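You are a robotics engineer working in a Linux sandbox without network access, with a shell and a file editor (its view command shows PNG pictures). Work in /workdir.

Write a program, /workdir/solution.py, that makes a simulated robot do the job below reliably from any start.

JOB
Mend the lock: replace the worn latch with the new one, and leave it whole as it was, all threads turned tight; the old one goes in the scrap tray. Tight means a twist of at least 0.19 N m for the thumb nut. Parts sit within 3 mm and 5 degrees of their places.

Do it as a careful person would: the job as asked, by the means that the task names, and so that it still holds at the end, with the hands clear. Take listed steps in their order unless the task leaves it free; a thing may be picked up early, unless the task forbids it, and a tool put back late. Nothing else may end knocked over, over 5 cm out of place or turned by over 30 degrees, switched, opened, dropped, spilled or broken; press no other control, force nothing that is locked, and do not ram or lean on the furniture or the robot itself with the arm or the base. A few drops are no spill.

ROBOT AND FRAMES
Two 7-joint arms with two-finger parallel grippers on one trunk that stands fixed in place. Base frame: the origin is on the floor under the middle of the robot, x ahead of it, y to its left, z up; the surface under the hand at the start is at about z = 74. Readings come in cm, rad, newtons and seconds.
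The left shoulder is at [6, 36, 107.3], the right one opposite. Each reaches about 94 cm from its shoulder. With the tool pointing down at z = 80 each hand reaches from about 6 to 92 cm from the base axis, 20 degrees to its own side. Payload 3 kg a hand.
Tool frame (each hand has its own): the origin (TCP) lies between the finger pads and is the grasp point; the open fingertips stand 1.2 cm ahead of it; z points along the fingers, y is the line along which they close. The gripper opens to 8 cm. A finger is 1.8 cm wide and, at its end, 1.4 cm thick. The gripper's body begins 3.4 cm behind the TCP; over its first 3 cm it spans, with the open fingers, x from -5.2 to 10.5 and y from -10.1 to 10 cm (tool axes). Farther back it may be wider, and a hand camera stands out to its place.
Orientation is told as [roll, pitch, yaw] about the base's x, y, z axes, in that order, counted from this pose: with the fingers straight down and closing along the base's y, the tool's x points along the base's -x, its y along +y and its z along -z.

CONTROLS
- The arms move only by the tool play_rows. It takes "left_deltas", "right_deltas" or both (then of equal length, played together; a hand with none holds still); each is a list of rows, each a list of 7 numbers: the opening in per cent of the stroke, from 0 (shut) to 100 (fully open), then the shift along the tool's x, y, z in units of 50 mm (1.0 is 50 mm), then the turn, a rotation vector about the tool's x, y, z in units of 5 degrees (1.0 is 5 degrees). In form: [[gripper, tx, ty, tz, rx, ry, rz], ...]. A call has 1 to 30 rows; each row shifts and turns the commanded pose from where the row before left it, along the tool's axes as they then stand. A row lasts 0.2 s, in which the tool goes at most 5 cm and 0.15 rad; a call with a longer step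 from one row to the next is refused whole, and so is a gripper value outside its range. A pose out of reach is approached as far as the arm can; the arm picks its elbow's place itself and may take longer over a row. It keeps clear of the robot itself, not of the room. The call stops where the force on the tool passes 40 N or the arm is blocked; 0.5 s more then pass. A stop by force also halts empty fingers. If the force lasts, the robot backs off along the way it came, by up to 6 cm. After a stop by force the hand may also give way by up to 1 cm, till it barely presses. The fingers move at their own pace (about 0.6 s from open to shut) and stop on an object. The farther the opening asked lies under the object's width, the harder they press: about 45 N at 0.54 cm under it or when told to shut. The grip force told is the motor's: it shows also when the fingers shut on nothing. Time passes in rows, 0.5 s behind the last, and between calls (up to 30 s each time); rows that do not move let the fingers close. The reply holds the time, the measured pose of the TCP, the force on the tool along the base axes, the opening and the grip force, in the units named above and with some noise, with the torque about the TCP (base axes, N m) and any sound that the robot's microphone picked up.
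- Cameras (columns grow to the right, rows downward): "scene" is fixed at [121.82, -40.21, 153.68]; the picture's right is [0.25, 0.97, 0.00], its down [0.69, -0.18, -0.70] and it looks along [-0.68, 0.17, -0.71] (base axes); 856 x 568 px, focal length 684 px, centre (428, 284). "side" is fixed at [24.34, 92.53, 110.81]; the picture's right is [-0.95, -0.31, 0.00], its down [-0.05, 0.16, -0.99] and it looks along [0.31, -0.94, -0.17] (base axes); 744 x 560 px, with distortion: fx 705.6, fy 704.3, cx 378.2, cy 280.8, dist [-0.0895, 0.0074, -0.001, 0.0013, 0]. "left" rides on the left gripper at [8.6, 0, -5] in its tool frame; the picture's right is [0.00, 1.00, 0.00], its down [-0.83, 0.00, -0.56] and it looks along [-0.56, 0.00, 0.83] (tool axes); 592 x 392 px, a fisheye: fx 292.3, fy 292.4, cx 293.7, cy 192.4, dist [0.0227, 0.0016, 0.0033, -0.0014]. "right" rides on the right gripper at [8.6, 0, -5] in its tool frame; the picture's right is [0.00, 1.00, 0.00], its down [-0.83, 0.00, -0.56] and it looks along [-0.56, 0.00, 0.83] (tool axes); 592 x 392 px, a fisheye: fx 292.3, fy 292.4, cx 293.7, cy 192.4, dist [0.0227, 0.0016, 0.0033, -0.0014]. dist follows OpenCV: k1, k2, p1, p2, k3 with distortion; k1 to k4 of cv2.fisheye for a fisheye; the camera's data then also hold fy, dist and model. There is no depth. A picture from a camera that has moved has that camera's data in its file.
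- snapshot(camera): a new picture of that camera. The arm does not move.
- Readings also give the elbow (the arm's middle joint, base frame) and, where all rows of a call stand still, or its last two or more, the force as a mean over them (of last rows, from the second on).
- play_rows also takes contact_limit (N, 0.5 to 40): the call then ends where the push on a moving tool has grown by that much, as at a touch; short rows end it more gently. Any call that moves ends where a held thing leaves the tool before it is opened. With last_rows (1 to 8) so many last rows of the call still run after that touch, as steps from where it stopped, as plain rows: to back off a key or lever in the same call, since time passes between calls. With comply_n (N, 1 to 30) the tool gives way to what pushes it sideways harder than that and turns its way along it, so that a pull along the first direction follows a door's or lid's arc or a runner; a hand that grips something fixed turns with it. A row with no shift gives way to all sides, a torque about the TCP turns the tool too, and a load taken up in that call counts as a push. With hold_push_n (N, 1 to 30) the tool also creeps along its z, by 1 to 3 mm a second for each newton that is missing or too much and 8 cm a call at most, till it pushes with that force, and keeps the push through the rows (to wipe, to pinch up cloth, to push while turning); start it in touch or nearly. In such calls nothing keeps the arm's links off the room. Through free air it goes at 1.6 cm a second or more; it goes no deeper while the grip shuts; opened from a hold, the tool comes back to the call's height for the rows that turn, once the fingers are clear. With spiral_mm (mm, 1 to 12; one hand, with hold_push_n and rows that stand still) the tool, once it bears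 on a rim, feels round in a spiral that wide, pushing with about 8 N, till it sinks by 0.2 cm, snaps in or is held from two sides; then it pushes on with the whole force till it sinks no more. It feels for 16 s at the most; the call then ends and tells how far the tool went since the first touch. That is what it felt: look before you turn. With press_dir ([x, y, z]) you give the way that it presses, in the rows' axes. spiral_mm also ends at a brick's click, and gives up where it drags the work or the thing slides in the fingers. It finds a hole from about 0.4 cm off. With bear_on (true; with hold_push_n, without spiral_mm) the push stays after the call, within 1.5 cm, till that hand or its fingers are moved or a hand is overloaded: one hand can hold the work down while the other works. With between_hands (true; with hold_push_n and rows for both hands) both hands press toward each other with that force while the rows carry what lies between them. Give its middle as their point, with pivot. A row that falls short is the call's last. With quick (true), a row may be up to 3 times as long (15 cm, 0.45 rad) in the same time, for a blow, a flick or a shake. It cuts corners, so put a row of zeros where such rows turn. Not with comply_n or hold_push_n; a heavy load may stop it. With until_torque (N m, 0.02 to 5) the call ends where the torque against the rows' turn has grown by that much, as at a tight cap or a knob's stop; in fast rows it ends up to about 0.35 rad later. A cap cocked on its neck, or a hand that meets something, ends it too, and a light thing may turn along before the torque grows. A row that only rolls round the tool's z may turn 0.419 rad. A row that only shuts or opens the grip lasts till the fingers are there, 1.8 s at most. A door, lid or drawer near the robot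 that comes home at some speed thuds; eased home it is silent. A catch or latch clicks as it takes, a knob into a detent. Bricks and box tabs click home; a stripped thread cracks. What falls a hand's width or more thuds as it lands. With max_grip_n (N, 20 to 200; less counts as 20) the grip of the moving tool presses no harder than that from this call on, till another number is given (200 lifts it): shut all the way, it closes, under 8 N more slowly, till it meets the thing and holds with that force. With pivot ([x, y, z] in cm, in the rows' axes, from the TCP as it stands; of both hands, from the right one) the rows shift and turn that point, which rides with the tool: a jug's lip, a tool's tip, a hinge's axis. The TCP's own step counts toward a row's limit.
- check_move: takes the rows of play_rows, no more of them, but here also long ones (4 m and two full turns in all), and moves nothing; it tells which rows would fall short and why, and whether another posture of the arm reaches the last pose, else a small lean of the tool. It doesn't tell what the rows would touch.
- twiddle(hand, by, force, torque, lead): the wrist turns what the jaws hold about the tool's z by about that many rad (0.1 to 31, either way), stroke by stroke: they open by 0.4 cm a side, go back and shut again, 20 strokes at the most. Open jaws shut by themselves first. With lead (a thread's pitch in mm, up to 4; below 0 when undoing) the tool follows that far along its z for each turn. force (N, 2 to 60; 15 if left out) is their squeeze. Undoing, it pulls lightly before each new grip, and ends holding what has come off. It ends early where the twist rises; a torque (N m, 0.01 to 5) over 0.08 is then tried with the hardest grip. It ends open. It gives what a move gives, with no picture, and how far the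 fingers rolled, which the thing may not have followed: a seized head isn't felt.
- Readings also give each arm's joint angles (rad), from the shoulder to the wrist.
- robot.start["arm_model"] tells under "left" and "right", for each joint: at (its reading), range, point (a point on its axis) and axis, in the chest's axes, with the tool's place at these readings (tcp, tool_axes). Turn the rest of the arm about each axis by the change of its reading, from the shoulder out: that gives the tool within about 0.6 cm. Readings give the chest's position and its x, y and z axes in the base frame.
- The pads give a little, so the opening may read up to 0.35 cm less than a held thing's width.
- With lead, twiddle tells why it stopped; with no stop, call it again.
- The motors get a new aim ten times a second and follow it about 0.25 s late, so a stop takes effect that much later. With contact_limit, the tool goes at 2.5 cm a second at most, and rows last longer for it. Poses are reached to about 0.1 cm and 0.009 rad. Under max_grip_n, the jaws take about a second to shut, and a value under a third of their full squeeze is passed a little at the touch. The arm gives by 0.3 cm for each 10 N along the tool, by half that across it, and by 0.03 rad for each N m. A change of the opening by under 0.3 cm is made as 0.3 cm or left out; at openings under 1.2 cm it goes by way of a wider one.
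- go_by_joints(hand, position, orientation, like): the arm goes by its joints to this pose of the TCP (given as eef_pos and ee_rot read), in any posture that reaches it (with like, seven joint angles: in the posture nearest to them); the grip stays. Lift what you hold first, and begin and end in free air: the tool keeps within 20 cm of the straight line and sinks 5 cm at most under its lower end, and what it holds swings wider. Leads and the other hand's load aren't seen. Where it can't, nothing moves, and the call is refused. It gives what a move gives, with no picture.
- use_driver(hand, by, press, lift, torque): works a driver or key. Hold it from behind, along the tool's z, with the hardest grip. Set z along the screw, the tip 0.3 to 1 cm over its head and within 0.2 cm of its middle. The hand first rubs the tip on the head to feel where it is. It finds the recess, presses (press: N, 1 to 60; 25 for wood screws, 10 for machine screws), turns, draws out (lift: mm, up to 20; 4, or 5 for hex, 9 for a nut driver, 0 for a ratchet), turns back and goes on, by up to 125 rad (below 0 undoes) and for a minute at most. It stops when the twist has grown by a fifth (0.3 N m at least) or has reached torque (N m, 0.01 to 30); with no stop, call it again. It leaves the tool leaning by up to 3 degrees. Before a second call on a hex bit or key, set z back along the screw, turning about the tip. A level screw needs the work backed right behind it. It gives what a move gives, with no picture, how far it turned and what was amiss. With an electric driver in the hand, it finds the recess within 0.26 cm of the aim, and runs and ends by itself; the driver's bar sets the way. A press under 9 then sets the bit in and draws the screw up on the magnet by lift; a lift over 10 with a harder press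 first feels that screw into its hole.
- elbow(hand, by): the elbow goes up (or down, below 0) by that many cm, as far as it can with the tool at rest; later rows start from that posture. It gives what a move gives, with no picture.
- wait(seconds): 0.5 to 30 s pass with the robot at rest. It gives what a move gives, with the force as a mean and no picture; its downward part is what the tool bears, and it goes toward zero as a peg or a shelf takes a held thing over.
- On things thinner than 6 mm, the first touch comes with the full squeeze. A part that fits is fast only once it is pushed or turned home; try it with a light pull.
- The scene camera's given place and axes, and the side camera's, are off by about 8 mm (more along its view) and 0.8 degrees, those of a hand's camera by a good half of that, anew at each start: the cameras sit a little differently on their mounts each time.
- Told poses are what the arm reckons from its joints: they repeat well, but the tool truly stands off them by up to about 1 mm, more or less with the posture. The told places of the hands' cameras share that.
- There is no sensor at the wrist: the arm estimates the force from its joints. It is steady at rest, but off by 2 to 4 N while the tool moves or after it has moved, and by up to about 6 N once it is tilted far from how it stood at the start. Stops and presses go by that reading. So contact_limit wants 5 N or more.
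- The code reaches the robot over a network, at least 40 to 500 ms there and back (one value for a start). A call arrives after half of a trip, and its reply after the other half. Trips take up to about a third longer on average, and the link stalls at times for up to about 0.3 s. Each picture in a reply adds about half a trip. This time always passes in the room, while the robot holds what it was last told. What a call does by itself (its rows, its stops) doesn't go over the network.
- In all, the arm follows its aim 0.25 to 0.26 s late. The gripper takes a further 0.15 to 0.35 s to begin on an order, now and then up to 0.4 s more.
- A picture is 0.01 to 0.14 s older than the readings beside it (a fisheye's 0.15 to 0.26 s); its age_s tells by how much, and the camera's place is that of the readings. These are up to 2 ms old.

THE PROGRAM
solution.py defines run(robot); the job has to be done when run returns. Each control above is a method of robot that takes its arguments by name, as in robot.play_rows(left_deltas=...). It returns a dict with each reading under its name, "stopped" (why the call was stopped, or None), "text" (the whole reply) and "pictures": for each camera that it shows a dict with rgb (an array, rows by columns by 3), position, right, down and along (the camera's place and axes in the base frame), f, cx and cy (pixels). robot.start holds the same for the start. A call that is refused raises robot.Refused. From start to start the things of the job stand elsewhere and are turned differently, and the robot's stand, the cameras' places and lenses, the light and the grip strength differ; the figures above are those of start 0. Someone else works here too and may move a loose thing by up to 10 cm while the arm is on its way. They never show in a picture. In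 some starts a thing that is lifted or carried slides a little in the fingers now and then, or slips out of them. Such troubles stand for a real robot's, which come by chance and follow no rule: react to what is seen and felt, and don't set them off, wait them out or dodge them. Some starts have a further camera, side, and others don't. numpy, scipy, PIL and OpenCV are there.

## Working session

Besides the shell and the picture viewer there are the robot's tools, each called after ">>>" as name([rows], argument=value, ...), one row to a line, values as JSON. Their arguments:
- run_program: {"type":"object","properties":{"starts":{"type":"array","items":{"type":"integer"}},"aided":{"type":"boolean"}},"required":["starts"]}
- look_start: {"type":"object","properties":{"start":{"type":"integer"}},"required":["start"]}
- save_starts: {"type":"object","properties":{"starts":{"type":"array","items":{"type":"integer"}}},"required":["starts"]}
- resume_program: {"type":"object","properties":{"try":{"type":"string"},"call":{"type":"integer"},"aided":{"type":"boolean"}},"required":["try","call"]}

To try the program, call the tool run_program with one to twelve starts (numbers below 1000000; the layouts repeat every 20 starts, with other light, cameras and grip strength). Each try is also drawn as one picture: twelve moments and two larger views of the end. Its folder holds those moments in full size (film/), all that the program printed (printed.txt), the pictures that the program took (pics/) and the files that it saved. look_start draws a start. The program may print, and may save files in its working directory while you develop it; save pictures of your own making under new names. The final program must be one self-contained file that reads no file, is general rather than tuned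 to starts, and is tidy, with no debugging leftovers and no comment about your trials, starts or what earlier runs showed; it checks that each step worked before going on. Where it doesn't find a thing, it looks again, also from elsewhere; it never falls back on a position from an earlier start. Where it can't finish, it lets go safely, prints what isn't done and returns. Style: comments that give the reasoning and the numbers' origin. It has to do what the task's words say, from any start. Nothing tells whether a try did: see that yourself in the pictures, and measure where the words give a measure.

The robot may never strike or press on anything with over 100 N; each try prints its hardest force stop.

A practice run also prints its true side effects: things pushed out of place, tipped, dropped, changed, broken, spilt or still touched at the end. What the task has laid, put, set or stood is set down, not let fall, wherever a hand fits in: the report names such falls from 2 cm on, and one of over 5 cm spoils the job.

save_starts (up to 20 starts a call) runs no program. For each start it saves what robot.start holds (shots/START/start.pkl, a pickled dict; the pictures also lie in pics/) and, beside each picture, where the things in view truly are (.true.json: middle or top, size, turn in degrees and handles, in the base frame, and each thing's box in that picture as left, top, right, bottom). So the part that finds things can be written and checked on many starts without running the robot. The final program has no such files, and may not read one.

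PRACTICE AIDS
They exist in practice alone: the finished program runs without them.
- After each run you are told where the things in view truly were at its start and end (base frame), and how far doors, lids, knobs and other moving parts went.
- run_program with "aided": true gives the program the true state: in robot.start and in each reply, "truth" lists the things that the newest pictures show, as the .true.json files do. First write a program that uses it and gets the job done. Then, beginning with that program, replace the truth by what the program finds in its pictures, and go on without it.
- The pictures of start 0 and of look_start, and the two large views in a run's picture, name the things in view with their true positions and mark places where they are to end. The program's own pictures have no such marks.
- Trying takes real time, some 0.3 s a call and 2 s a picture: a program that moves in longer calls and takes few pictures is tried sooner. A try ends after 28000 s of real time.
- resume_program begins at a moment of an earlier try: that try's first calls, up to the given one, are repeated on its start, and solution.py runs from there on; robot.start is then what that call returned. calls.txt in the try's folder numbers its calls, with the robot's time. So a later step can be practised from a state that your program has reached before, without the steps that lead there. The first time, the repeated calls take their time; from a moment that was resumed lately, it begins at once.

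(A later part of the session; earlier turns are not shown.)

```bash
cd /workdir && cat geo2.py && cat geo3.py && cat cam.py && cat mont.py && cat tab.py && python3 tab.py
```

```text
from eng import *
import sys
np.set_printoptions(precision=3,suppress=True,linewidth=200)
CAM=np.array([.3,.304,1.079,-.002,.001,-.007])
def solve(F,D,parts,place,psig,out,fixed=(),reaches=(12,8,5,3,2,2),cols=3,sc=1.1,crop=None,wob=.03,camsig=.3):
    names=list(D);d0=np.array([D[k] for k in names]);nd=len(d0)
    def mk(d,cnt=None):
        g=type('g',(),dict(zip(names,d)));A=parts(g)
        return [Prism(*(a if len(a)==5 else (*a,True)),counts=cnt[i] if cnt else None) for i,a in enumerate(A)]
    cnt=[m.counts for m in mk(d0)];V=[View(f) for f in F];cache={}
    def build(x):
        k=x[10:10+nd].tobytes()
        if k not in cache:cache.clear();cache[k]=mk(x[10:10+nd],cnt)
        w=x[10+nd:].reshape(-1,3)
        return cache[k],[inv(pose(w[i])@v.cam@screw(x[4:10]))@flat(*x[:4]) for i,v in enumerate(V)]
    x0=np.r_[place,CAM,d0,np.zeros(3*len(V))]
    x,info=fit(V,build,x0,list(psig)+[camsig]*3+[camsig/30]*3+[.002 if k in fixed else .5 for k in names]+[wob]*3*len(V),reaches=reaches)
    print(x[:10],dict(zip(names,x[10:10+nd].round(2).tolist())),info['good'],[float(np.median(abs(r)).round(2)) for r in info['per']]);print(x[10+nd:].reshape(-1,3).T)
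    draw(V,build,x,out,info=info,cols=cols,sc=sc,crop=crop)
if __name__=='__main__':
    F=['runs/003_start0/a%d.pkl'%i for i in (0,1,2,3,4,7)]+['runs/004_start0/b0.pkl']
    def closed(g):
        A=[(rect(-g.bx,g.bx,-g.by,g.by),0,g.bt,'TBv'),(rect(-g.cx,g.cx,-g.cy,g.cy),g.bt,g.ct,'TBv'),(oval(g.ex,g.ey,g.ea,g.eb),g.ct,g.ct,'t',False)]
        for x,y in((g.ax,g.ay),(g.qx,g.qy)):A+=[(oval(x,y,g.nr),g.nt-1.2,g.nt,'t'),(oval(x,y,g.hr,n=12),g.nt,g.nt,'t',False)]
        A+=[(oval(g.kx,g.ky,g.fr),g.ct,g.ct+.1,'t'),(oval(g.kx,g.ky,1.35),g.ct,g.kt,''),(oval(g.kx,g.ky,g.lr),g.kt-.35,g.kt-.15,'T'),(oval(g.kx,g.ky,g.ir),g.kt,g.kt,'t',False)]
        return A
    solve(F,dict(bx=7.2,by=10,bt=1.9,cx=5.2,cy=7.5,ct=4.3,ex=-3.3,ey=.39,ea=1.53,eb=1.03,nr=1.23,hr=.31,nt=6.1,ax=-.4,ay=3.4,qx=-3.8,qy=-6,kx=0,ky=-2.3,fr=1.85,lr=1.45,ir=.9,kt=6.0),closed,[64,-21,74,0],[.3,.3,.001,.05],'v/m1.png',fixed=('ct',),cols=4,sc=.8)
from geo2 import *
def latch(g):
    return [(np.array([[-g.hw,g.sh],[g.hw,g.sh],[g.hw,g.bev],[-g.hw+g.tw,g.tip],[-g.hw,g.tip]]),0,g.hh,'tBv'),(rect(-g.sw,g.sw,g.tail,g.sh),g.s0,g.s1,'tBv')]
solve(['runs/003_start0/a5.pkl','runs/003_start0/a6.pkl']+['runs/012_start0/n%d.pkl'%i for i in range(3)],dict(hw=1,sh=1.45,bev=4.2,tw=.3,tip=5.5,hh=1.7,sw=.5,tail=-5.5,s0=0.05,s1=1.3),latch,[52.2,-5.3,74,np.radians(134)],[.05,.05,.001,.05],'v/m1.png',camsig=.02,sc=1.6,crop=(620,480))
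def nut(g):
    return [(oval(0,0,g.r),g.k0,g.top-.05,'Bv'),(oval(0,0,g.rt),g.top-.05,g.top,'t'),(oval(0,0,g.hub),0,g.k0,'Bv'),(oval(0,0,g.hr,n=12),g.top,g.top,'t',False)]
solve(['runs/005_start0/d3.pkl','runs/005_start0/d2.pkl','runs/005_start0/e0.pkl'],dict(r=1.3,k0=.55,top=1.8,rt=1.22,hub=.8,hr=.31),nut,[52,-22,74,0],[.05,.05,.001,.001],'v/m3.png',camsig=.02,sc=4,crop=(620,480),reaches=(5,3,2,2))
def rest(g):
    return [(rect(-g.l,g.l,*sorted((s*g.i,s*g.o))),0,g.h,'tBv') for s in(-1,1)]+[(rect(-g.w,g.w,-g.i,g.i),0,g.b,'TB')]
solve(['runs/003_start0/a%d.pkl'%i for i in(0,1,7,9,10)],dict(l=6,i=4.8,o=6,h=1.2,w=.5,b=.4),rest,[67,-45.5,74,0],[.05,.05,.001,.01],'v/m4.png',camsig=.02)
def opened(g):
    A=[(rect(-7,7,-10.5,10.5),0,g.bt,'TBv'),(rect(-5.18,5.18,-7.48,7.48),g.bt,g.ct,'TBv')]
    A+=[(rect(g.d0,g.d1,g.d2,g.d3),g.dz,g.dz,'t',False),(np.array([[g.a,g.b],[g.c,g.d],[g.e,g.f],[g.g,g.h],[g.i,g.j],[g.a,g.l]]),g.lz,g.lz,'t',False)]
    A+=[(rect(g.p0,g.p1,g.y0,g.y1),g.pz,g.pz,'t',False),(rect(g.p2,g.p3,g.y0,g.y1),g.pz,g.pz,'t',False)]
    return A
import eng
_b=eng.Prism.blocks
def blocks(s,eye,P):
    return _b(s,eye,P)&~((abs(P[:,0])<5)&(abs(P[:,1])<7.6)&(P[:,2]>3.2))
eng.Prism.blocks=blocks
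solve(['runs/012_start0/d%d.pkl'%i for i in(1,2,3,5)]+['runs/011_start0/d0.pkl','runs/012_start0/c3.pkl'],dict(bt=1.75,ct=4,d0=-3.8,d1=-1.4,d2=4,d3=7.45,dz=3.85,a=-4.1,b=-1.6,c=-3,d=-2.1,e=-2,f=-.9,g=-2.3,h=1.2,i=-3.3,j=3,l=3,lz=3.5,p0=-1.35,p1=1.13,p2=3.27,p3=4.85,y0=7.1,y1=7.5,pz=4),opened,[64,-21,74,0],[.05,.05,.001,.01],'v/m5.png',camsig=.02,reaches=(8,5,3,2,2))
a=cv2.imread('v/m1.png');b=cv2.imread('v/m3.png');cv2.imwrite('v/m1.png',np.vstack([a,b]))
import numpy as np,cv2,pickle
def loadpic(f,cam=None):
    d=pickle.load(open(f,'rb'));P=d['pictures'];return P[cam] if cam else list(P.values())[0]
def project(pic,X):
    A=np.array([pic['right'],pic['down'],pic['along']]);v=(np.asarray(X,float)-pic['position'])@A.T
    r=np.hypot(v[...,0],v[...,1])+1e-12;t=np.arctan2(r,v[...,2]);k=pic['dist'];t2=t*t
    d=t*(1+t2*(k[0]+t2*(k[1]+t2*(k[2]+t2*k[3]))))/r
    return np.stack([pic['cx']+pic['f']*d*v[...,0],pic['cy']+pic['fy']*d*v[...,1]],-1)
def ortho(pic,c,z,half=(7,10),res=50):
    xs=c[0]+np.arange(-half[0]*res,half[0]*res+1)/res;ys=c[1]+np.arange(-half[1]*res,half[1]*res+1)/res
    X,Y=np.meshgrid(xs,ys,indexing='ij');uv=project(pic,np.stack([X,Y,X*0+z],-1)).astype(np.float32)
    return cv2.remap(pic['rgb'][:,:,::-1].copy(),uv[...,0],uv[...,1],cv2.INTER_CUBIC)
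def grid(im,half,res):
    im=im.copy()
    for i in range(-int(half[0]),int(half[0])+1):
        for j in range(-int(half[1]),int(half[1])+1):
            cv2.circle(im,(int((j+half[1])*res),int((i+half[0])*res)),2 if (i%5 or j%5) else 4,(255,255,0),-1)
    return im
import sys,pickle,cv2,numpy as np
def load(f):
    if f.endswith('.pkl'):
        d=pickle.load(open(f,'rb'));p=d['pictures'] if 'pictures' in d else {'x':d}
        return list(p.values())[0]['rgb'][:,:,::-1].copy()
    return cv2.imread(f)
out,cols,sc=sys.argv[1],int(sys.argv[2]),float(sys.argv[3])
ims=[]
for f in sys.argv[4:]:
    im=cv2.resize(load(f),None,fx=sc,fy=sc,interpolation=cv2.INTER_CUBIC if sc>=1 else cv2.INTER_AREA)
    cv2.putText(im,'/'.join(f.split('/')[1:])[-36:],(5,18),0,.55,(0,255,255),1);ims.append(im)
H=max(i.shape[0] for i in ims);W=max(i.shape[1] for i in ims)
ims=[cv2.copyMakeBorder(i,0,H-i.shape[0],0,W-i.shape[1],0) for i in ims]
while len(ims)%cols:ims.append(ims[0]*0)
cv2.imwrite(out,np.vstack([np.hstack(ims[i:i+cols]) for i in range(0,len(ims),cols)]))
import json,glob,pickle
for s in range(20):
    T={}
    for f in glob.glob(f'shots/{s}/pics/*.true.json'):
        for t in json.load(open(f))['things']:
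            T[(t['name'],tuple(t.get('centre',t.get('top'))))]=t
    d=pickle.load(open(f'shots/{s}/start.pkl','rb'))
    print(s,list(d['pictures']),d['left_eef_pos'],d['right_eef_pos'],d['chest position'],d['chest axes'][0], d['pictures']['scene']['position'])
    for k in sorted(T):
        t=T[k];print('    ',k[0],k[1],t['size'],t['yaw'],t.get('tilt',''))
0 ['scene', 'right', 'left', 'side'] [40.67, 5.72, 108.26] [52.23, -37.31, 107.02] [-0.0, 0.01, 107.29] [1.0, 0.0, 0.0] [121.82 -40.21 153.68]
     cover rest (67.0, -45.5, 74.6) [12.0, 12.0, 1.2] -90.0 0
     leaflet (88.0, -41.2, 87.3) [42.0, 19.3, 26.5] -95.0 0
     lock cover (64.0, -21.0, 79.0) [15.0, 10.4, 2.0] -90.0 0
     lock scrap (86.0, -8.7, 74.4) [14.4, 9.4] -100.0 
     new latch (52.2, -5.3, 74.8) [11.0, 2.0, 1.7] 44.0 0
     thumb nut (60.2, -27.0, 79.2) [2.6, 2.6, 1.8] -90.0 0
     thumb nut (63.6, -17.6, 79.2) [2.6, 2.6, 1.8] -90.0 0
     worn latch (66.2, -17.8, 77.0) [11.0, 2.0, 1.7] -90.0 0
1 ['scene', 'right', 'left', 'side'] [60.87, 13.52, 103.9] [54.01, -26.63, 108.74] [0.0, -0.0, 107.3] [1.0, 0.0, 0.0] [ 10.19 -63.39 140.33]
     cover rest (62.0, -35.5, 74.6) [12.0, 12.0, 1.2] -90.0 0
     leaflet (90.9, -25.2, 87.3) [42.0, 19.3, 26.5] -106.0 0
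     lock cover (59.0, -11.0, 79.0) [15.0, 10.4, 2.0] -90.0 0
     lock scrap (70.8, 11.3, 74.4) [14.4, 9.4] -102.0 
     new latch (45.8, 7.0, 74.8) [11.0, 2.0, 1.7] 163.0 0
     scrap tray (70.8, 11.3, 75.5) [15.0, 10.0, 3.0] -102.0 0
     thumb nut (55.2, -17.0, 79.2) [2.6, 2.6, 1.8] -90.0 0
     thumb nut (58.6, -7.6, 79.2) [2.6, 2.6, 1.8] -90.0 0
     worn latch (61.2, -7.8, 77.0) [11.0, 2.0, 1.7] -90.0 0
2 ['scene', 'right', 'left', 'side'] [61.55, 25.8, 102.09] [55.4, -25.5, 104.86] [0.01, 0.01, 107.31] [1.0, -0.0004, 0.0] [ 25.   -69.69 138.84]
     cover rest (62.0, -35.5, 74.6) [12.0, 12.0, 1.2] -90.0 0
     leaflet (89.6, -19.8, 87.3) [42.0, 19.3, 26.5] -107.0 0
     lock cover (59.0, -11.0, 79.0) [15.0, 10.4, 2.0] -90.0 0
     lock scrap (72.6, 15.9, 74.4) [14.4, 9.4] -78.0 
     new latch (45.7, 7.1, 74.8) [11.0, 2.0, 1.7] -6.0 0
     scrap tray (72.6, 15.9, 75.5) [15.0, 10.0, 3.0] -78.0 0
     thumb nut (55.2, -17.0, 79.2) [2.6, 2.6, 1.8] -90.0 0
     thumb nut (58.6, -7.6, 79.2) [2.6, 2.6, 1.8] -90.0 0
     worn latch (61.2, -7.8, 77.0) [11.0, 2.0, 1.7] -90.0 0
3 ['scene', 'right', 'left', 'side'] [64.81, 24.34, 99.86] [53.52, -17.85, 110.34] [0.01, 0.0, 107.29] [1.0, -0.0004, 0.0] [ 43.95 -84.81 136.42]
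     cover rest (67.0, -30.5, 74.6) [12.0, 12.0, 1.2] -90.0 0
     lock cover (64.0, -6.0, 79.0) [15.0, 10.4, 2.0] -90.0 0
     lock scrap (86.4, 13.3, 74.4) [14.4, 9.4] -88.0 
     new latch (56.9, 18.5, 74.8) [11.0, 2.0, 1.7] 91.0 0
     scrap tray (86.4, 13.3, 75.5) [15.0, 10.0, 3.0] -88.0 0
     thumb nut (60.2, -12.0, 79.2) [2.6, 2.6, 1.8] -90.0 0
     thumb nut (63.6, -2.6, 79.2) [2.6, 2.6, 1.8] -90.0 0
     worn latch (66.2, -2.8, 77.0) [11.0, 2.0, 1.7] -90.0 0
4 ['scene', 'right', 'left', 'side'] [56.74, 24.4, 101.47] [47.96, -25.4, 108.62] [0.01, 0.0, 107.3] [1.0, -0.0004, 0.0] [  26.89 -114.31  158.87]
     cover rest (62.0, -35.5, 74.6) [12.0, 12.0, 1.2] -90.0 0
     lock cover (59.0, -11.0, 79.0) [15.0, 10.4, 2.0] -90.0 0
     lock scrap (70.0, 12.3, 74.4) [14.4, 9.4] -65.0 
     new latch (42.8, 9.9, 74.8) [11.0, 2.0, 1.7] 157.0 0
     scrap tray (70.0, 12.3, 75.5) [15.0, 10.0, 3.0] -65.0 0
     thumb nut (55.2, -17.0, 79.2) [2.6, 2.6, 1.8] -90.0 0
     thumb nut (58.6, -7.6, 79.2) [2.6, 2.6, 1.8] -90.0 0
     worn latch (61.2, -7.8, 77.0) [11.0, 2.0, 1.7] -90.0 0
5 ['scene', 'right', 'left', 'side'] [61.02, 12.23, 101.08] [58.34, -36.63, 107.92] [-0.01, 0.0, 107.3] [1.0, -0.0004, 0.0] [  -6.19 -101.82  160.31]
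     cover rest (67.0, -40.5, 74.6) [12.0, 12.0, 1.2] -90.0 0
     leaflet (89.9, -29.5, 87.3) [42.0, 19.3, 26.5] -87.0 0
     lock cover (64.0, -16.0, 79.0) [15.0, 10.4, 2.0] -90.0 0
     lock scrap (73.0, 3.9, 74.4) [14.4, 9.4] -8.0 
     new latch (45.6, -11.2, 74.8) [11.0, 2.0, 1.7] -109.0 0
     scrap tray (73.0, 3.9, 75.5) [15.0, 10.0, 3.0] -8.0 0
     thumb nut (60.2, -22.0, 79.2) [2.6, 2.6, 1.8] -90.0 0
     thumb nut (63.6, -12.6, 79.2) [2.6, 2.6, 1.8] -90.0 0
     worn latch (66.2, -12.8, 77.0) [11.0, 2.0, 1.7] -90.0 0
6 ['scene', 'right', 'left', 'side'] [65.8, 17.14, 107.78] [55.37, -27.27, 100.97] [0.01, 0.01, 107.3] [1.0, -0.0004, 0.0] [ 26.14  61.27 143.26]
     cover rest (67.0, -35.5, 74.6) [12.0, 12.0, 1.2] -90.0 0
     leaflet (95.9, -19.9, 87.3) [42.0, 19.3, 26.5] -91.0 0
     lock cover (64.0, -11.0, 79.0) [15.0, 10.4, 2.0] -90.0 0
     lock scrap (65.2, 17.0, 74.4) [14.4, 9.4] 0.0 
     new latch (47.8, -4.6, 74.8) [11.0, 2.0, 1.7] -69.0 0
     scrap tray (65.2, 17.0, 75.5) [15.0, 10.0, 3.0] 0.0 0
     thumb nut (60.2, -17.0, 79.2) [2.6, 2.6, 1.8] -90.0 0
     thumb nut (63.6, -7.6, 79.2) [2.6, 2.6, 1.8] -90.0 0
     worn latch (66.2, -7.8, 77.0) [11.0, 2.0, 1.7] -90.0 0
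7 ['scene', 'right', 'left', 'side'] [59.54, 20.43, 104.33] [60.53, -33.14, 107.53] [-0.01, -0.02, 107.3] [1.0, -0.0004, 0.0] [100.25  20.34 162.02]
     cover rest (67.0, -40.5, 74.6) [12.0, 12.0, 1.2] -90.0 0
     leaflet (94.3, -23.5, 87.3) [42.0, 19.3, 26.5] -94.0 0
     lock cover (64.0, -16.0, 79.0) [15.0, 10.4, 2.0] -90.0 0
     lock scrap (67.1, 9.5, 74.4) [14.4, 9.4] -107.0 
     new latch (47.1, -1.2, 74.8) [11.0, 2.0, 1.7] -21.0 0
     scrap tray (67.1, 9.5, 75.5) [15.0, 10.0, 3.0] -107.0 0
     thumb nut (60.2, -22.0, 79.2) [2.6, 2.6, 1.8] -90.0 0
     thumb nut (63.6, -12.6, 79.2) [2.6, 2.6, 1.8] -90.0 0
     worn latch (66.2, -12.8, 77.0) [11.0, 2.0, 1.7] -90.0 0
8 ['scene', 'right', 'left', 'side'] [59.82, 17.38, 109.13] [44.45, -27.04, 110.73] [-0.01, -0.01, 107.3] [1.0, 0.0, 0.0] [  5.59  52.8  140.02]
     cover rest (62.0, -35.5, 74.6) [12.0, 12.0, 1.2] -90.0 0
     lock cover (59.0, -11.0, 79.0) [15.0, 10.4, 2.0] -90.0 0
     lock scrap (61.0, 16.4, 74.4) [14.4, 9.4] -81.0 
     new latch (48.1, 10.9, 74.8) [11.0, 2.0, 1.7] 102.0 0
     scrap tray (61.0, 16.4, 75.5) [15.0, 10.0, 3.0] -81.0 0
     thumb nut (55.2, -17.0, 79.2) [2.6, 2.6, 1.8] -90.0 0
     thumb nut (58.6, -7.6, 79.2) [2.6, 2.6, 1.8] -90.0 0
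     worn latch (61.2, -7.8, 77.0) [11.0, 2.0, 1.7] -90.0 0
9 ['scene', 'right', 'left', 'side'] [53.56, 10.76, 100.6] [42.13, -32.03, 101.15] [0.01, 0.01, 107.31] [1.0, -0.0004, 0.0] [ 41.94 -80.35 155.14]
     cover rest (67.0, -40.5, 74.6) [12.0, 12.0, 1.2] -90.0 0
     lock cover (64.0, -16.0, 79.0) [15.0, 10.4, 2.0] -90.0 0
     lock scrap (67.5, 10.8, 74.4) [14.4, 9.4] 98.0 
     new latch (52.4, -0.3, 74.8) [11.0, 2.0, 1.7] 76.0 0
     scrap tray (67.5, 10.8, 75.5) [15.0, 10.0, 3.0] 98.0 0
     thumb nut (60.2, -22.0, 79.2) [2.6, 2.6, 1.8] -90.0 0
     thumb nut (63.6, -12.6, 79.2) [2.6, 2.6, 1.8] -90.0 0
     worn latch (66.2, -12.8, 77.0) [11.0, 2.0, 1.7] -90.0 0
10 ['scene', 'right', 'left', 'side'] [62.67, 30.53, 103.49] [54.04, -20.26, 108.92] [0.01, 0.02, 107.3] [1.0, -0.0004, 0.0] [ 17.33  62.05 142.55]
     cover rest (62.0, -30.5, 74.6) [12.0, 12.0, 1.2] -90.0 0
     leaflet (87.2, -13.7, 87.3) [42.0, 19.3, 26.5] -97.0 0
     lock cover (59.0, -6.0, 79.0) [15.0, 10.4, 2.0] -90.0 0
     lock scrap (72.7, 19.4, 74.4) [14.4, 9.4] -113.0 
     new latch (52.1, 22.6, 74.8) [11.0, 2.0, 1.7] 23.0 0
     scrap tray (72.7, 19.4, 75.5) [15.0, 10.0, 3.0] -113.0 0
     thumb nut (55.2, -12.0, 79.2) [2.6, 2.6, 1.8] -90.0 0
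     thumb nut (58.6, -2.6, 79.2) [2.6, 2.6, 1.8] -90.0 0
     worn latch (61.2, -2.8, 77.0) [11.0, 2.0, 1.7] -90.0 0
11 ['scene', 'right', 'left', 'side'] [59.78, 19.27, 103.31] [50.36, -26.09, 106.19] [0.0, 0.01, 107.28] [1.0, -0.0004, 0.0] [121.6  -15.26 151.27]
     cover rest (67.0, -30.5, 74.6) [12.0, 12.0, 1.2] -90.0 0
     lock cover (64.0, -6.0, 79.0) [15.0, 10.4, 2.0] -90.0 0
     lock scrap (77.8, 15.3, 74.4) [14.4, 9.4] -101.0 
     new latch (54.7, 17.0, 74.8) [11.0, 2.0, 1.7] 31.0 0
     scrap tray (77.8, 15.3, 75.5) [15.0, 10.0, 3.0] -101.0 0
     thumb nut (60.2, -12.0, 79.2) [2.6, 2.6, 1.8] -90.0 0
     thumb nut (63.6, -2.6, 79.2) [2.6, 2.6, 1.8] -90.0 0
     worn latch (66.2, -2.8, 77.0) [11.0, 2.0, 1.7] -90.0 0
12 ['scene', 'right', 'left', 'side'] [55.61, 16.8, 107.1] [51.21, -29.38, 101.62] [0.0, -0.01, 107.3] [1.0, 0.0, 0.0] [ 50.69 -77.78 154.52]
     cover rest (62.0, -40.5, 74.6) [12.0, 12.0, 1.2] -90.0 0
     leaflet (91.2, -30.8, 87.3) [42.0, 19.3, 26.5] -84.0 0
     lock cover (59.0, -16.0, 79.0) [15.0, 10.4, 2.0] -90.0 0
     lock scrap (74.2, 8.9, 74.4) [14.4, 9.4] -124.0 
     new latch (59.2, 13.3, 74.8) [11.0, 2.0, 1.7] 56.0 0
     scrap tray (74.2, 8.9, 75.5) [15.0, 10.0, 3.0] -124.0 0
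     thumb nut (55.2, -22.0, 79.2) [2.6, 2.6, 1.8] -90.0 0
     thumb nut (58.6, -12.6, 79.2) [2.6, 2.6, 1.8] -90.0 0
     worn latch (61.2, -12.8, 77.0) [11.0, 2.0, 1.7] -90.0 0
13 ['scene', 'right', 'left', 'side'] [63.85, 17.14, 99.92] [48.0, -20.76, 106.32] [0.01, -0.0, 107.3] [1.0, -0.0004, 0.0] [114.72  -2.34 153.44]
     cover rest (62.0, -35.5, 74.6) [12.0, 12.0, 1.2] -90.0 0
     lock cover (59.0, -11.0, 79.0) [15.0, 10.4, 2.0] -90.0 0
     lock scrap (58.5, 17.9, 74.4) [14.4, 9.4] 109.0 
     new latch (39.7, -4.3, 74.8) [11.0, 2.0, 1.7] -129.0 0
     scrap tray (58.5, 17.9, 75.5) [15.0, 10.0, 3.0] 109.0 0
     thumb nut (55.2, -17.0, 79.2) [2.6, 2.6, 1.8] -90.0 0
     thumb nut (58.6, -7.6, 79.2) [2.6, 2.6, 1.8] -90.0 0
     worn latch (61.2, -7.8, 77.0) [11.0, 2.0, 1.7] -90.0 0
14 ['scene', 'right', 'left', 'side'] [62.47, 24.3, 108.05] [62.32, -30.38, 106.17] [0.01, -0.01, 107.3] [1.0, 0.0, 0.0] [112.69 -18.67 165.67]
     cover rest (72.0, -35.5, 74.6) [12.0, 12.0, 1.2] -90.0 0
     leaflet (90.8, -26.0, 87.3) [42.0, 19.3, 26.5] -87.0 0
     lock cover (69.0, -11.0, 79.0) [15.0, 10.4, 2.0] -90.0 0
     lock scrap (75.5, 23.5, 74.4) [14.4, 9.4] 121.0 
     new latch (46.4, 5.9, 74.8) [11.0, 2.0, 1.7] -18.0 0
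     scrap tray (75.5, 23.5, 75.5) [15.0, 10.0, 3.0] 121.0 0
     thumb nut (65.2, -17.0, 79.2) [2.6, 2.6, 1.8] -90.0 0
     thumb nut (68.6, -7.6, 79.2) [2.6, 2.6, 1.8] -90.0 0
     worn latch (71.2, -7.8, 77.0) [11.0, 2.0, 1.7] -90.0 0
15 ['scene', 'right', 'left', 'side'] [52.32, 11.36, 108.72] [47.04, -25.37, 108.5] [-0.0, 0.01, 107.31] [1.0, 0.0, 0.0] [ 74.1   54.96 187.92]
     cover rest (62.0, -40.5, 74.6) [12.0, 12.0, 1.2] -90.0 0
     lock cover (59.0, -16.0, 79.0) [15.0, 10.4, 2.0] -90.0 0
     lock scrap (74.8, 2.7, 74.4) [14.4, 9.4] -88.0 
     new latch (57.7, 10.8, 74.8) [11.0, 2.0, 1.7] -91.0 0
     scrap tray (74.8, 2.7, 75.5) [15.0, 10.0, 3.0] -88.0 0
     thumb nut (55.2, -22.0, 79.2) [2.6, 2.6, 1.8] -90.0 0
     thumb nut (58.6, -12.6, 79.2) [2.6, 2.6, 1.8] -90.0 0
     worn latch (61.2, -12.8, 77.0) [11.0, 2.0, 1.7] -90.0 0
16 ['scene', 'right', 'left', 'side'] [62.42, 25.36, 102.22] [51.83, -31.42, 103.21] [0.02, -0.0, 107.3] [1.0, 0.0, 0.0] [ 27.4  -70.47 137.56]
     cover rest (62.0, -35.5, 74.6) [12.0, 12.0, 1.2] -90.0 0
     leaflet (89.5, -24.1, 87.3) [42.0, 19.3, 26.5] -104.0 0
     lock cover (59.0, -11.0, 79.0) [15.0, 10.4, 2.0] -90.0 0
     lock scrap (75.9, 12.0, 74.4) [14.4, 9.4] -92.0 
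     new latch (51.1, 7.1, 74.8) [11.0, 2.0, 1.7] 158.0 0
     scrap tray (75.9, 12.0, 75.5) [15.0, 10.0, 3.0] -92.0 0
     thumb nut (55.2, -17.0, 79.2) [2.6, 2.6, 1.8] -90.0 0
     thumb nut (58.6, -7.6, 79.2) [2.6, 2.6, 1.8] -90.0 0
     worn latch (61.2, -7.8, 77.0) [11.0, 2.0, 1.7] -90.0 0
17 ['scene', 'right', 'left', 'side'] [50.15, 14.5, 101.17] [59.75, -27.98, 104.2] [0.01, 0.0, 107.3] [1.0, -0.0004, 0.0] [ 23.21 -65.81 149.84]
     cover rest (62.0, -35.5, 74.6) [12.0, 12.0, 1.2] -90.0 0
     leaflet (88.5, -22.8, 87.3) [42.0, 19.3, 26.5] -75.0 0
     lock cover (59.0, -11.0, 79.0) [15.0, 10.4, 2.0] -90.0 0
     lock scrap (73.5, 15.7, 74.4) [14.4, 9.4] -68.0 
     new latch (55.3, 10.0, 74.8) [11.0, 2.0, 1.7] -107.0 0
     scrap tray (73.5, 15.7, 75.5) [15.0, 10.0, 3.0] -68.0 0
     thumb nut (55.2, -17.0, 79.2) [2.6, 2.6, 1.8] -90.0 0
     thumb nut (58.6, -7.6, 79.2) [2.6, 2.6, 1.8] -90.0 0
     worn latch (61.2, -7.8, 77.0) [11.0, 2.0, 1.7] -90.0 0
18 ['scene', 'right', 'left', 'side'] [64.86, 23.82, 108.96] [44.4, -26.57, 102.1] [-0.01, 0.01, 107.31] [1.0, -0.0004, 0.0] [  7.7   63.35 145.18]
     cover rest (62.0, -35.5, 74.6) [12.0, 12.0, 1.2] -90.0 0
     lock cover (59.0, -11.0, 79.0) [15.0, 10.4, 2.0] -90.0 0
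     lock scrap (61.4, 25.1, 74.4) [14.4, 9.4] 155.0 
     new latch (36.2, 1.8, 74.8) [11.0, 2.0, 1.7] 162.0 0
     scrap tray (61.4, 25.1, 75.5) [15.0, 10.0, 3.0] 155.0 0
     thumb nut (55.2, -17.0, 79.2) [2.6, 2.6, 1.8] -90.0 0
     thumb nut (58.6, -7.6, 79.2) [2.6, 2.6, 1.8] -90.0 0
     worn latch (61.2, -7.8, 77.0) [11.0, 2.0, 1.7] -90.0 0
19 ['scene', 'right', 'left', 'side'] [61.71, 15.56, 110.11] [52.64, -26.34, 100.79] [-0.01, 0.0, 107.29] [1.0, -0.0004, 0.0] [110.59  10.01 158.26]
     cover rest (62.0, -35.5, 74.6) [12.0, 12.0, 1.2] -90.0 0
     leaflet (84.3, -22.4, 87.3) [42.0, 19.3, 26.5] -79.0 0
     lock cover (59.0, -11.0, 79.0) [15.0, 10.4, 2.0] -90.0 0
     lock scrap (70.9, 16.2, 74.4) [14.4, 9.4] -57.0 
     new latch (37.8, 6.9, 74.8) [11.0, 2.0, 1.7] 173.0 0
     scrap tray (70.9, 16.2, 75.5) [15.0, 10.0, 3.0] -57.0 0
     thumb nut (55.2, -17.0, 79.2) [2.6, 2.6, 1.8] -90.0 0
     thumb nut (58.6, -7.6, 79.2) [2.6, 2.6, 1.8] -90.0 0
     worn latch (61.2, -7.8, 77.0) [11.0, 2.0, 1.7] -90.0 0
```

View /workdir/start0/pics/000_scene.png

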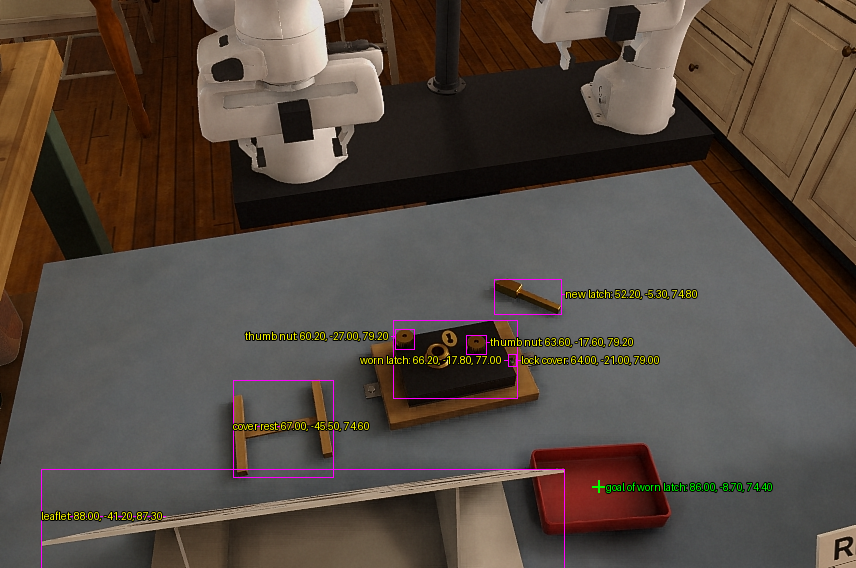

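```bash
cd /workdir && ls runs/*/ | head -150; python3 mont.py v/a.png 4 0.8 runs/003_start0/a{0,1,2,3,4,5,6,7,8,9,10}.pkl runs/004_start0/b0.pkl
```

```text
runs/002_start0/:
a0.pkl
calls.txt
film
film.png
pics
printed.txt
solution.py

runs/003_start0/:
a0.pkl
a1.pkl
a10.pkl
a2.pkl
a3.pkl
a4.pkl
a5.pkl
a6.pkl
a7.pkl
a8.pkl
a9.pkl
calls.txt
film
film.png
pics
printed.txt
solution.py

runs/004_start0/:
b0.pkl
b1.pkl
c0.pkl
c1.pkl
c2.pkl
c3.pkl
c4.pkl
c5.pkl
calls.txt
d0.pkl
film
film.png
pics
printed.txt
solution.py

runs/005_start0/:
c0.pkl
calls.txt
d0.pkl
d1.pkl
d2.pkl
d3.pkl
e0.pkl
film
film.png
pics
printed.txt
solution.py

runs/006_start0/:
c0.pkl
c1.pkl
c2.pkl
c3.pkl
calls.txt
film
film.png
pics
printed.txt
solution.py

runs/007_start0/:
calls.txt
film
film.png
pics
printed.txt
solution.py

runs/008_start0/:
c0.pkl
c1.pkl
calls.txt
film
film.png
pics
printed.txt
solution.py

runs/009_start0/:
calls.txt
film
film.png
pics
printed.txt
solution.py

runs/010_start0/:
c0.pkl
c1.pkl
c2.pkl
calls.txt
film
film.png
pics
printed.txt
solution.py

runs/011_start0/:
c0.pkl
c1.pkl
c2.pkl
c3.pkl
c4.pkl
calls.txt
d0.pkl
d1.pkl
d2.pkl
d3.pkl
d4.pkl
d5.pkl
film
film.png
pics
printed.txt
solution.py

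runs/012_start0/:
c0.pkl
c1.pkl
c2.pkl
c3.pkl
c4.pkl
c5.pkl
calls.txt
d1.pkl
d2.pkl
d3.pkl
d5.pkl
f0.pkl
f1.pkl
f2.pkl
film
film.png
n0.pkl
n1.pkl
n2.pkl
pics
printed.txt
solution.py
```

View /workdir/v/a.png

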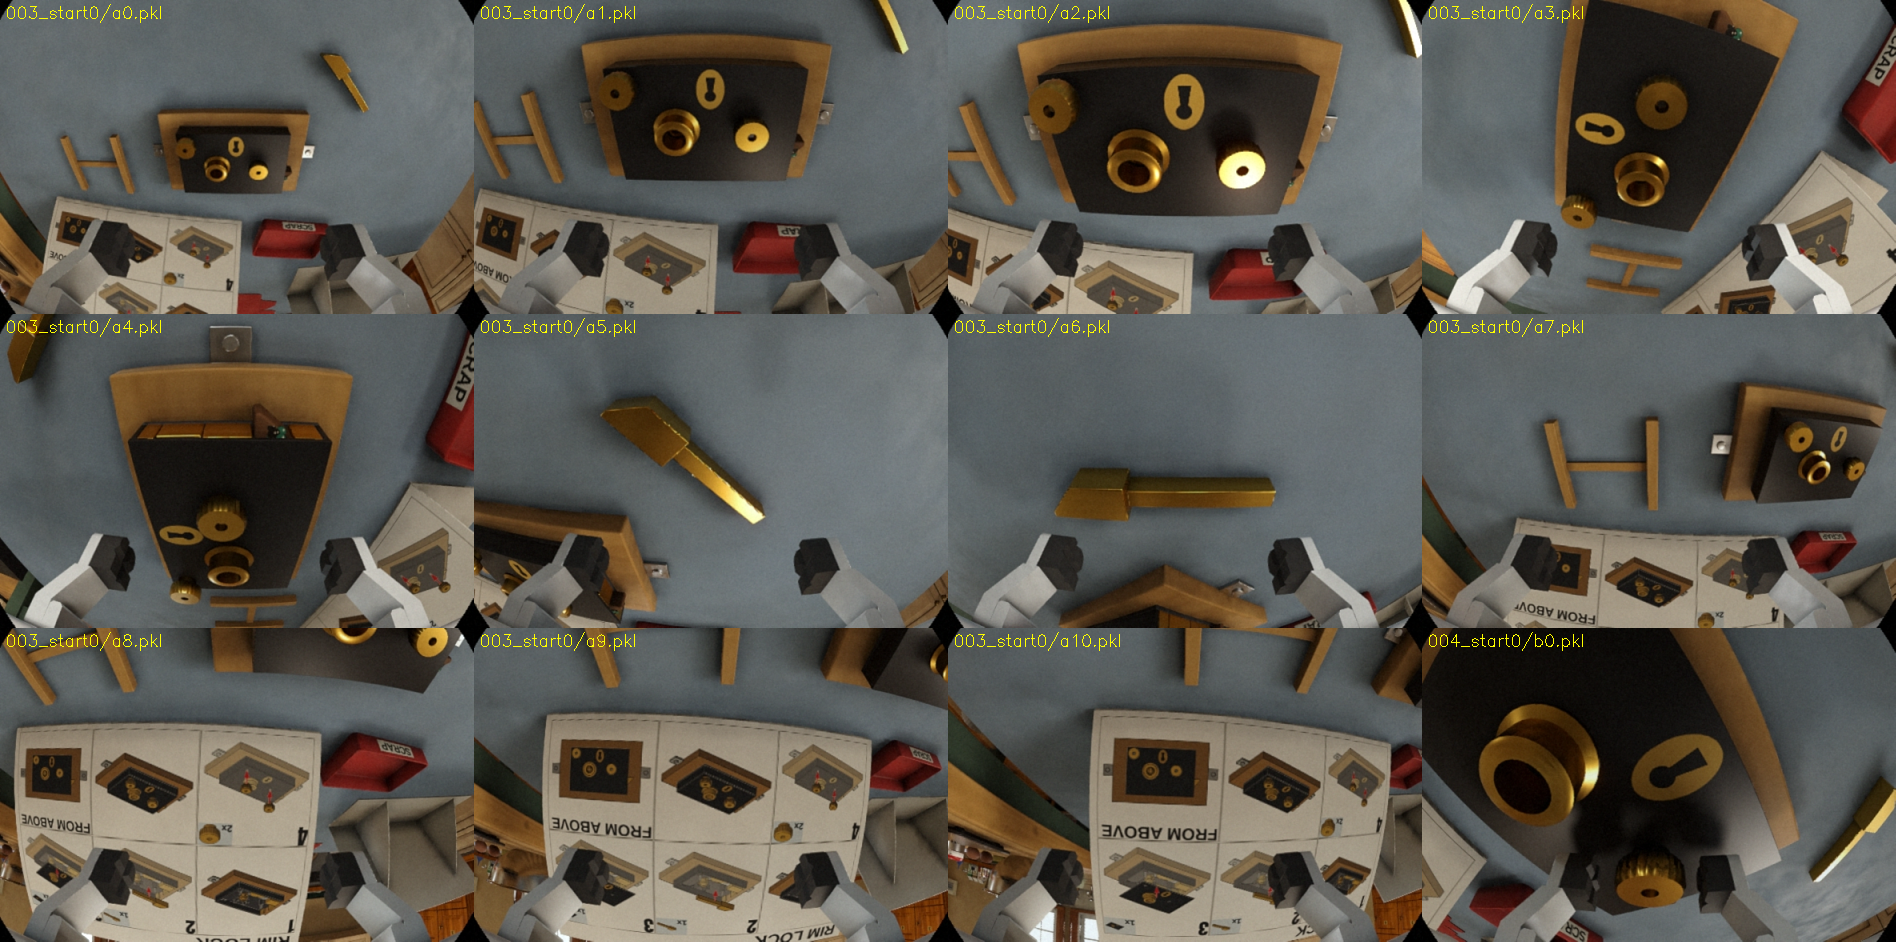

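```bash
cd /workdir && python3 mont.py v/a.png 4 0.8 runs/011_start0/{c0,c1,c2,c3,c4,d0,d2,d4}.pkl runs/012_start0/{c0,c1,c2,c3,c4,c5,d1,d2,d3,d5,f0,f1}.pkl; cat runs/010_start0/solution.py | sed -n '/^def run/,$p'; cat runs/012_start0/solution.py | sed -n '/^def run/,$p'
```

```text
def run(robot):
    a=Arm(robot,'right');a.grip=45
    undo(a,(63.6,-17.6),(50,-24));undo(a,(60.2,-27),(50,-33))
    a.go([63,-21,90],rot(),grip=100);a.snap('c0');a.go([64,-21,85],rot());a.snap('c1');a.go([64,-21,85],rot(yaw=1.57));a.snap('c2')
def run(robot):
    a=Arm(robot,'right');a.grip=30
    Y=np.pi/2
    # finger length: touch the table
    a.go([52,-14,85],rot(yaw=Y));a.go([52,-14,76.5]);a.go([52,-14,74],step=.15,contact_limit=5);brief(a,'table');a.snap('f0');a.go([52,-14,85])
    a.jaws(0);a.snap('f1');a.jaws(20);brief(a,'20');a.snap('f2')
    a.go([66.2,-19.4,84],rot(yaw=Y),grip=20);settle(a,[66.2,-19.4,81],rot(yaw=Y));a.snap('c0');a.go([66.2,-19.4,77.6],step=.3,contact_limit=6);brief(a,'at','worn');a.snap('c1')
    a.jaws(0,max_grip_n=200);brief(a,'grip','worn');a.snap('c2')
    a.go([66.2,-19.4,80],step=.2,contact_limit=15);brief(a,'lift','worn')
    a.go([66.2,-19.4,85],step=1);a.last=robot.wait(seconds=.5);brief(a,'up','worn');a.snap('c3')
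    a.last=robot.wait(seconds=10);brief(a,'up','worn');a.snap('c4')
    a.go([66,-2,85],step=2);a.go([66,-2,77]);a.go([66,-2,74.5],step=.2,contact_limit=6);brief(a,'down','worn');a.jaws(40);a.go([66,-2,85]);a.snap('c5');brief(a,'left','worn')
    a.grip=100
    a.go([69,-19,84],rot());a.snap('d1');a.go([66,-15,83],rot(yaw=1.57));a.snap('d2');a.go([66,-21,83],rot(yaw=-1.5));a.snap('d3')
    a.go([64,-19,85],rot(yaw=1));a.go([62,-19,84],rot(yaw=3.14));a.snap('d5');a.go([64,-19,85],rot(yaw=1.57))
    for i,y in enumerate((-.8,.77,2.34)):
        a.go([52.2,-5.3,85]);a.go(np.array([52.2,-5.3,81])+rot(yaw=y)[:,0]*-3,rot(yaw=y));a.snap(f'n{i}')
    a.go([52.2,-5.3,85])
```

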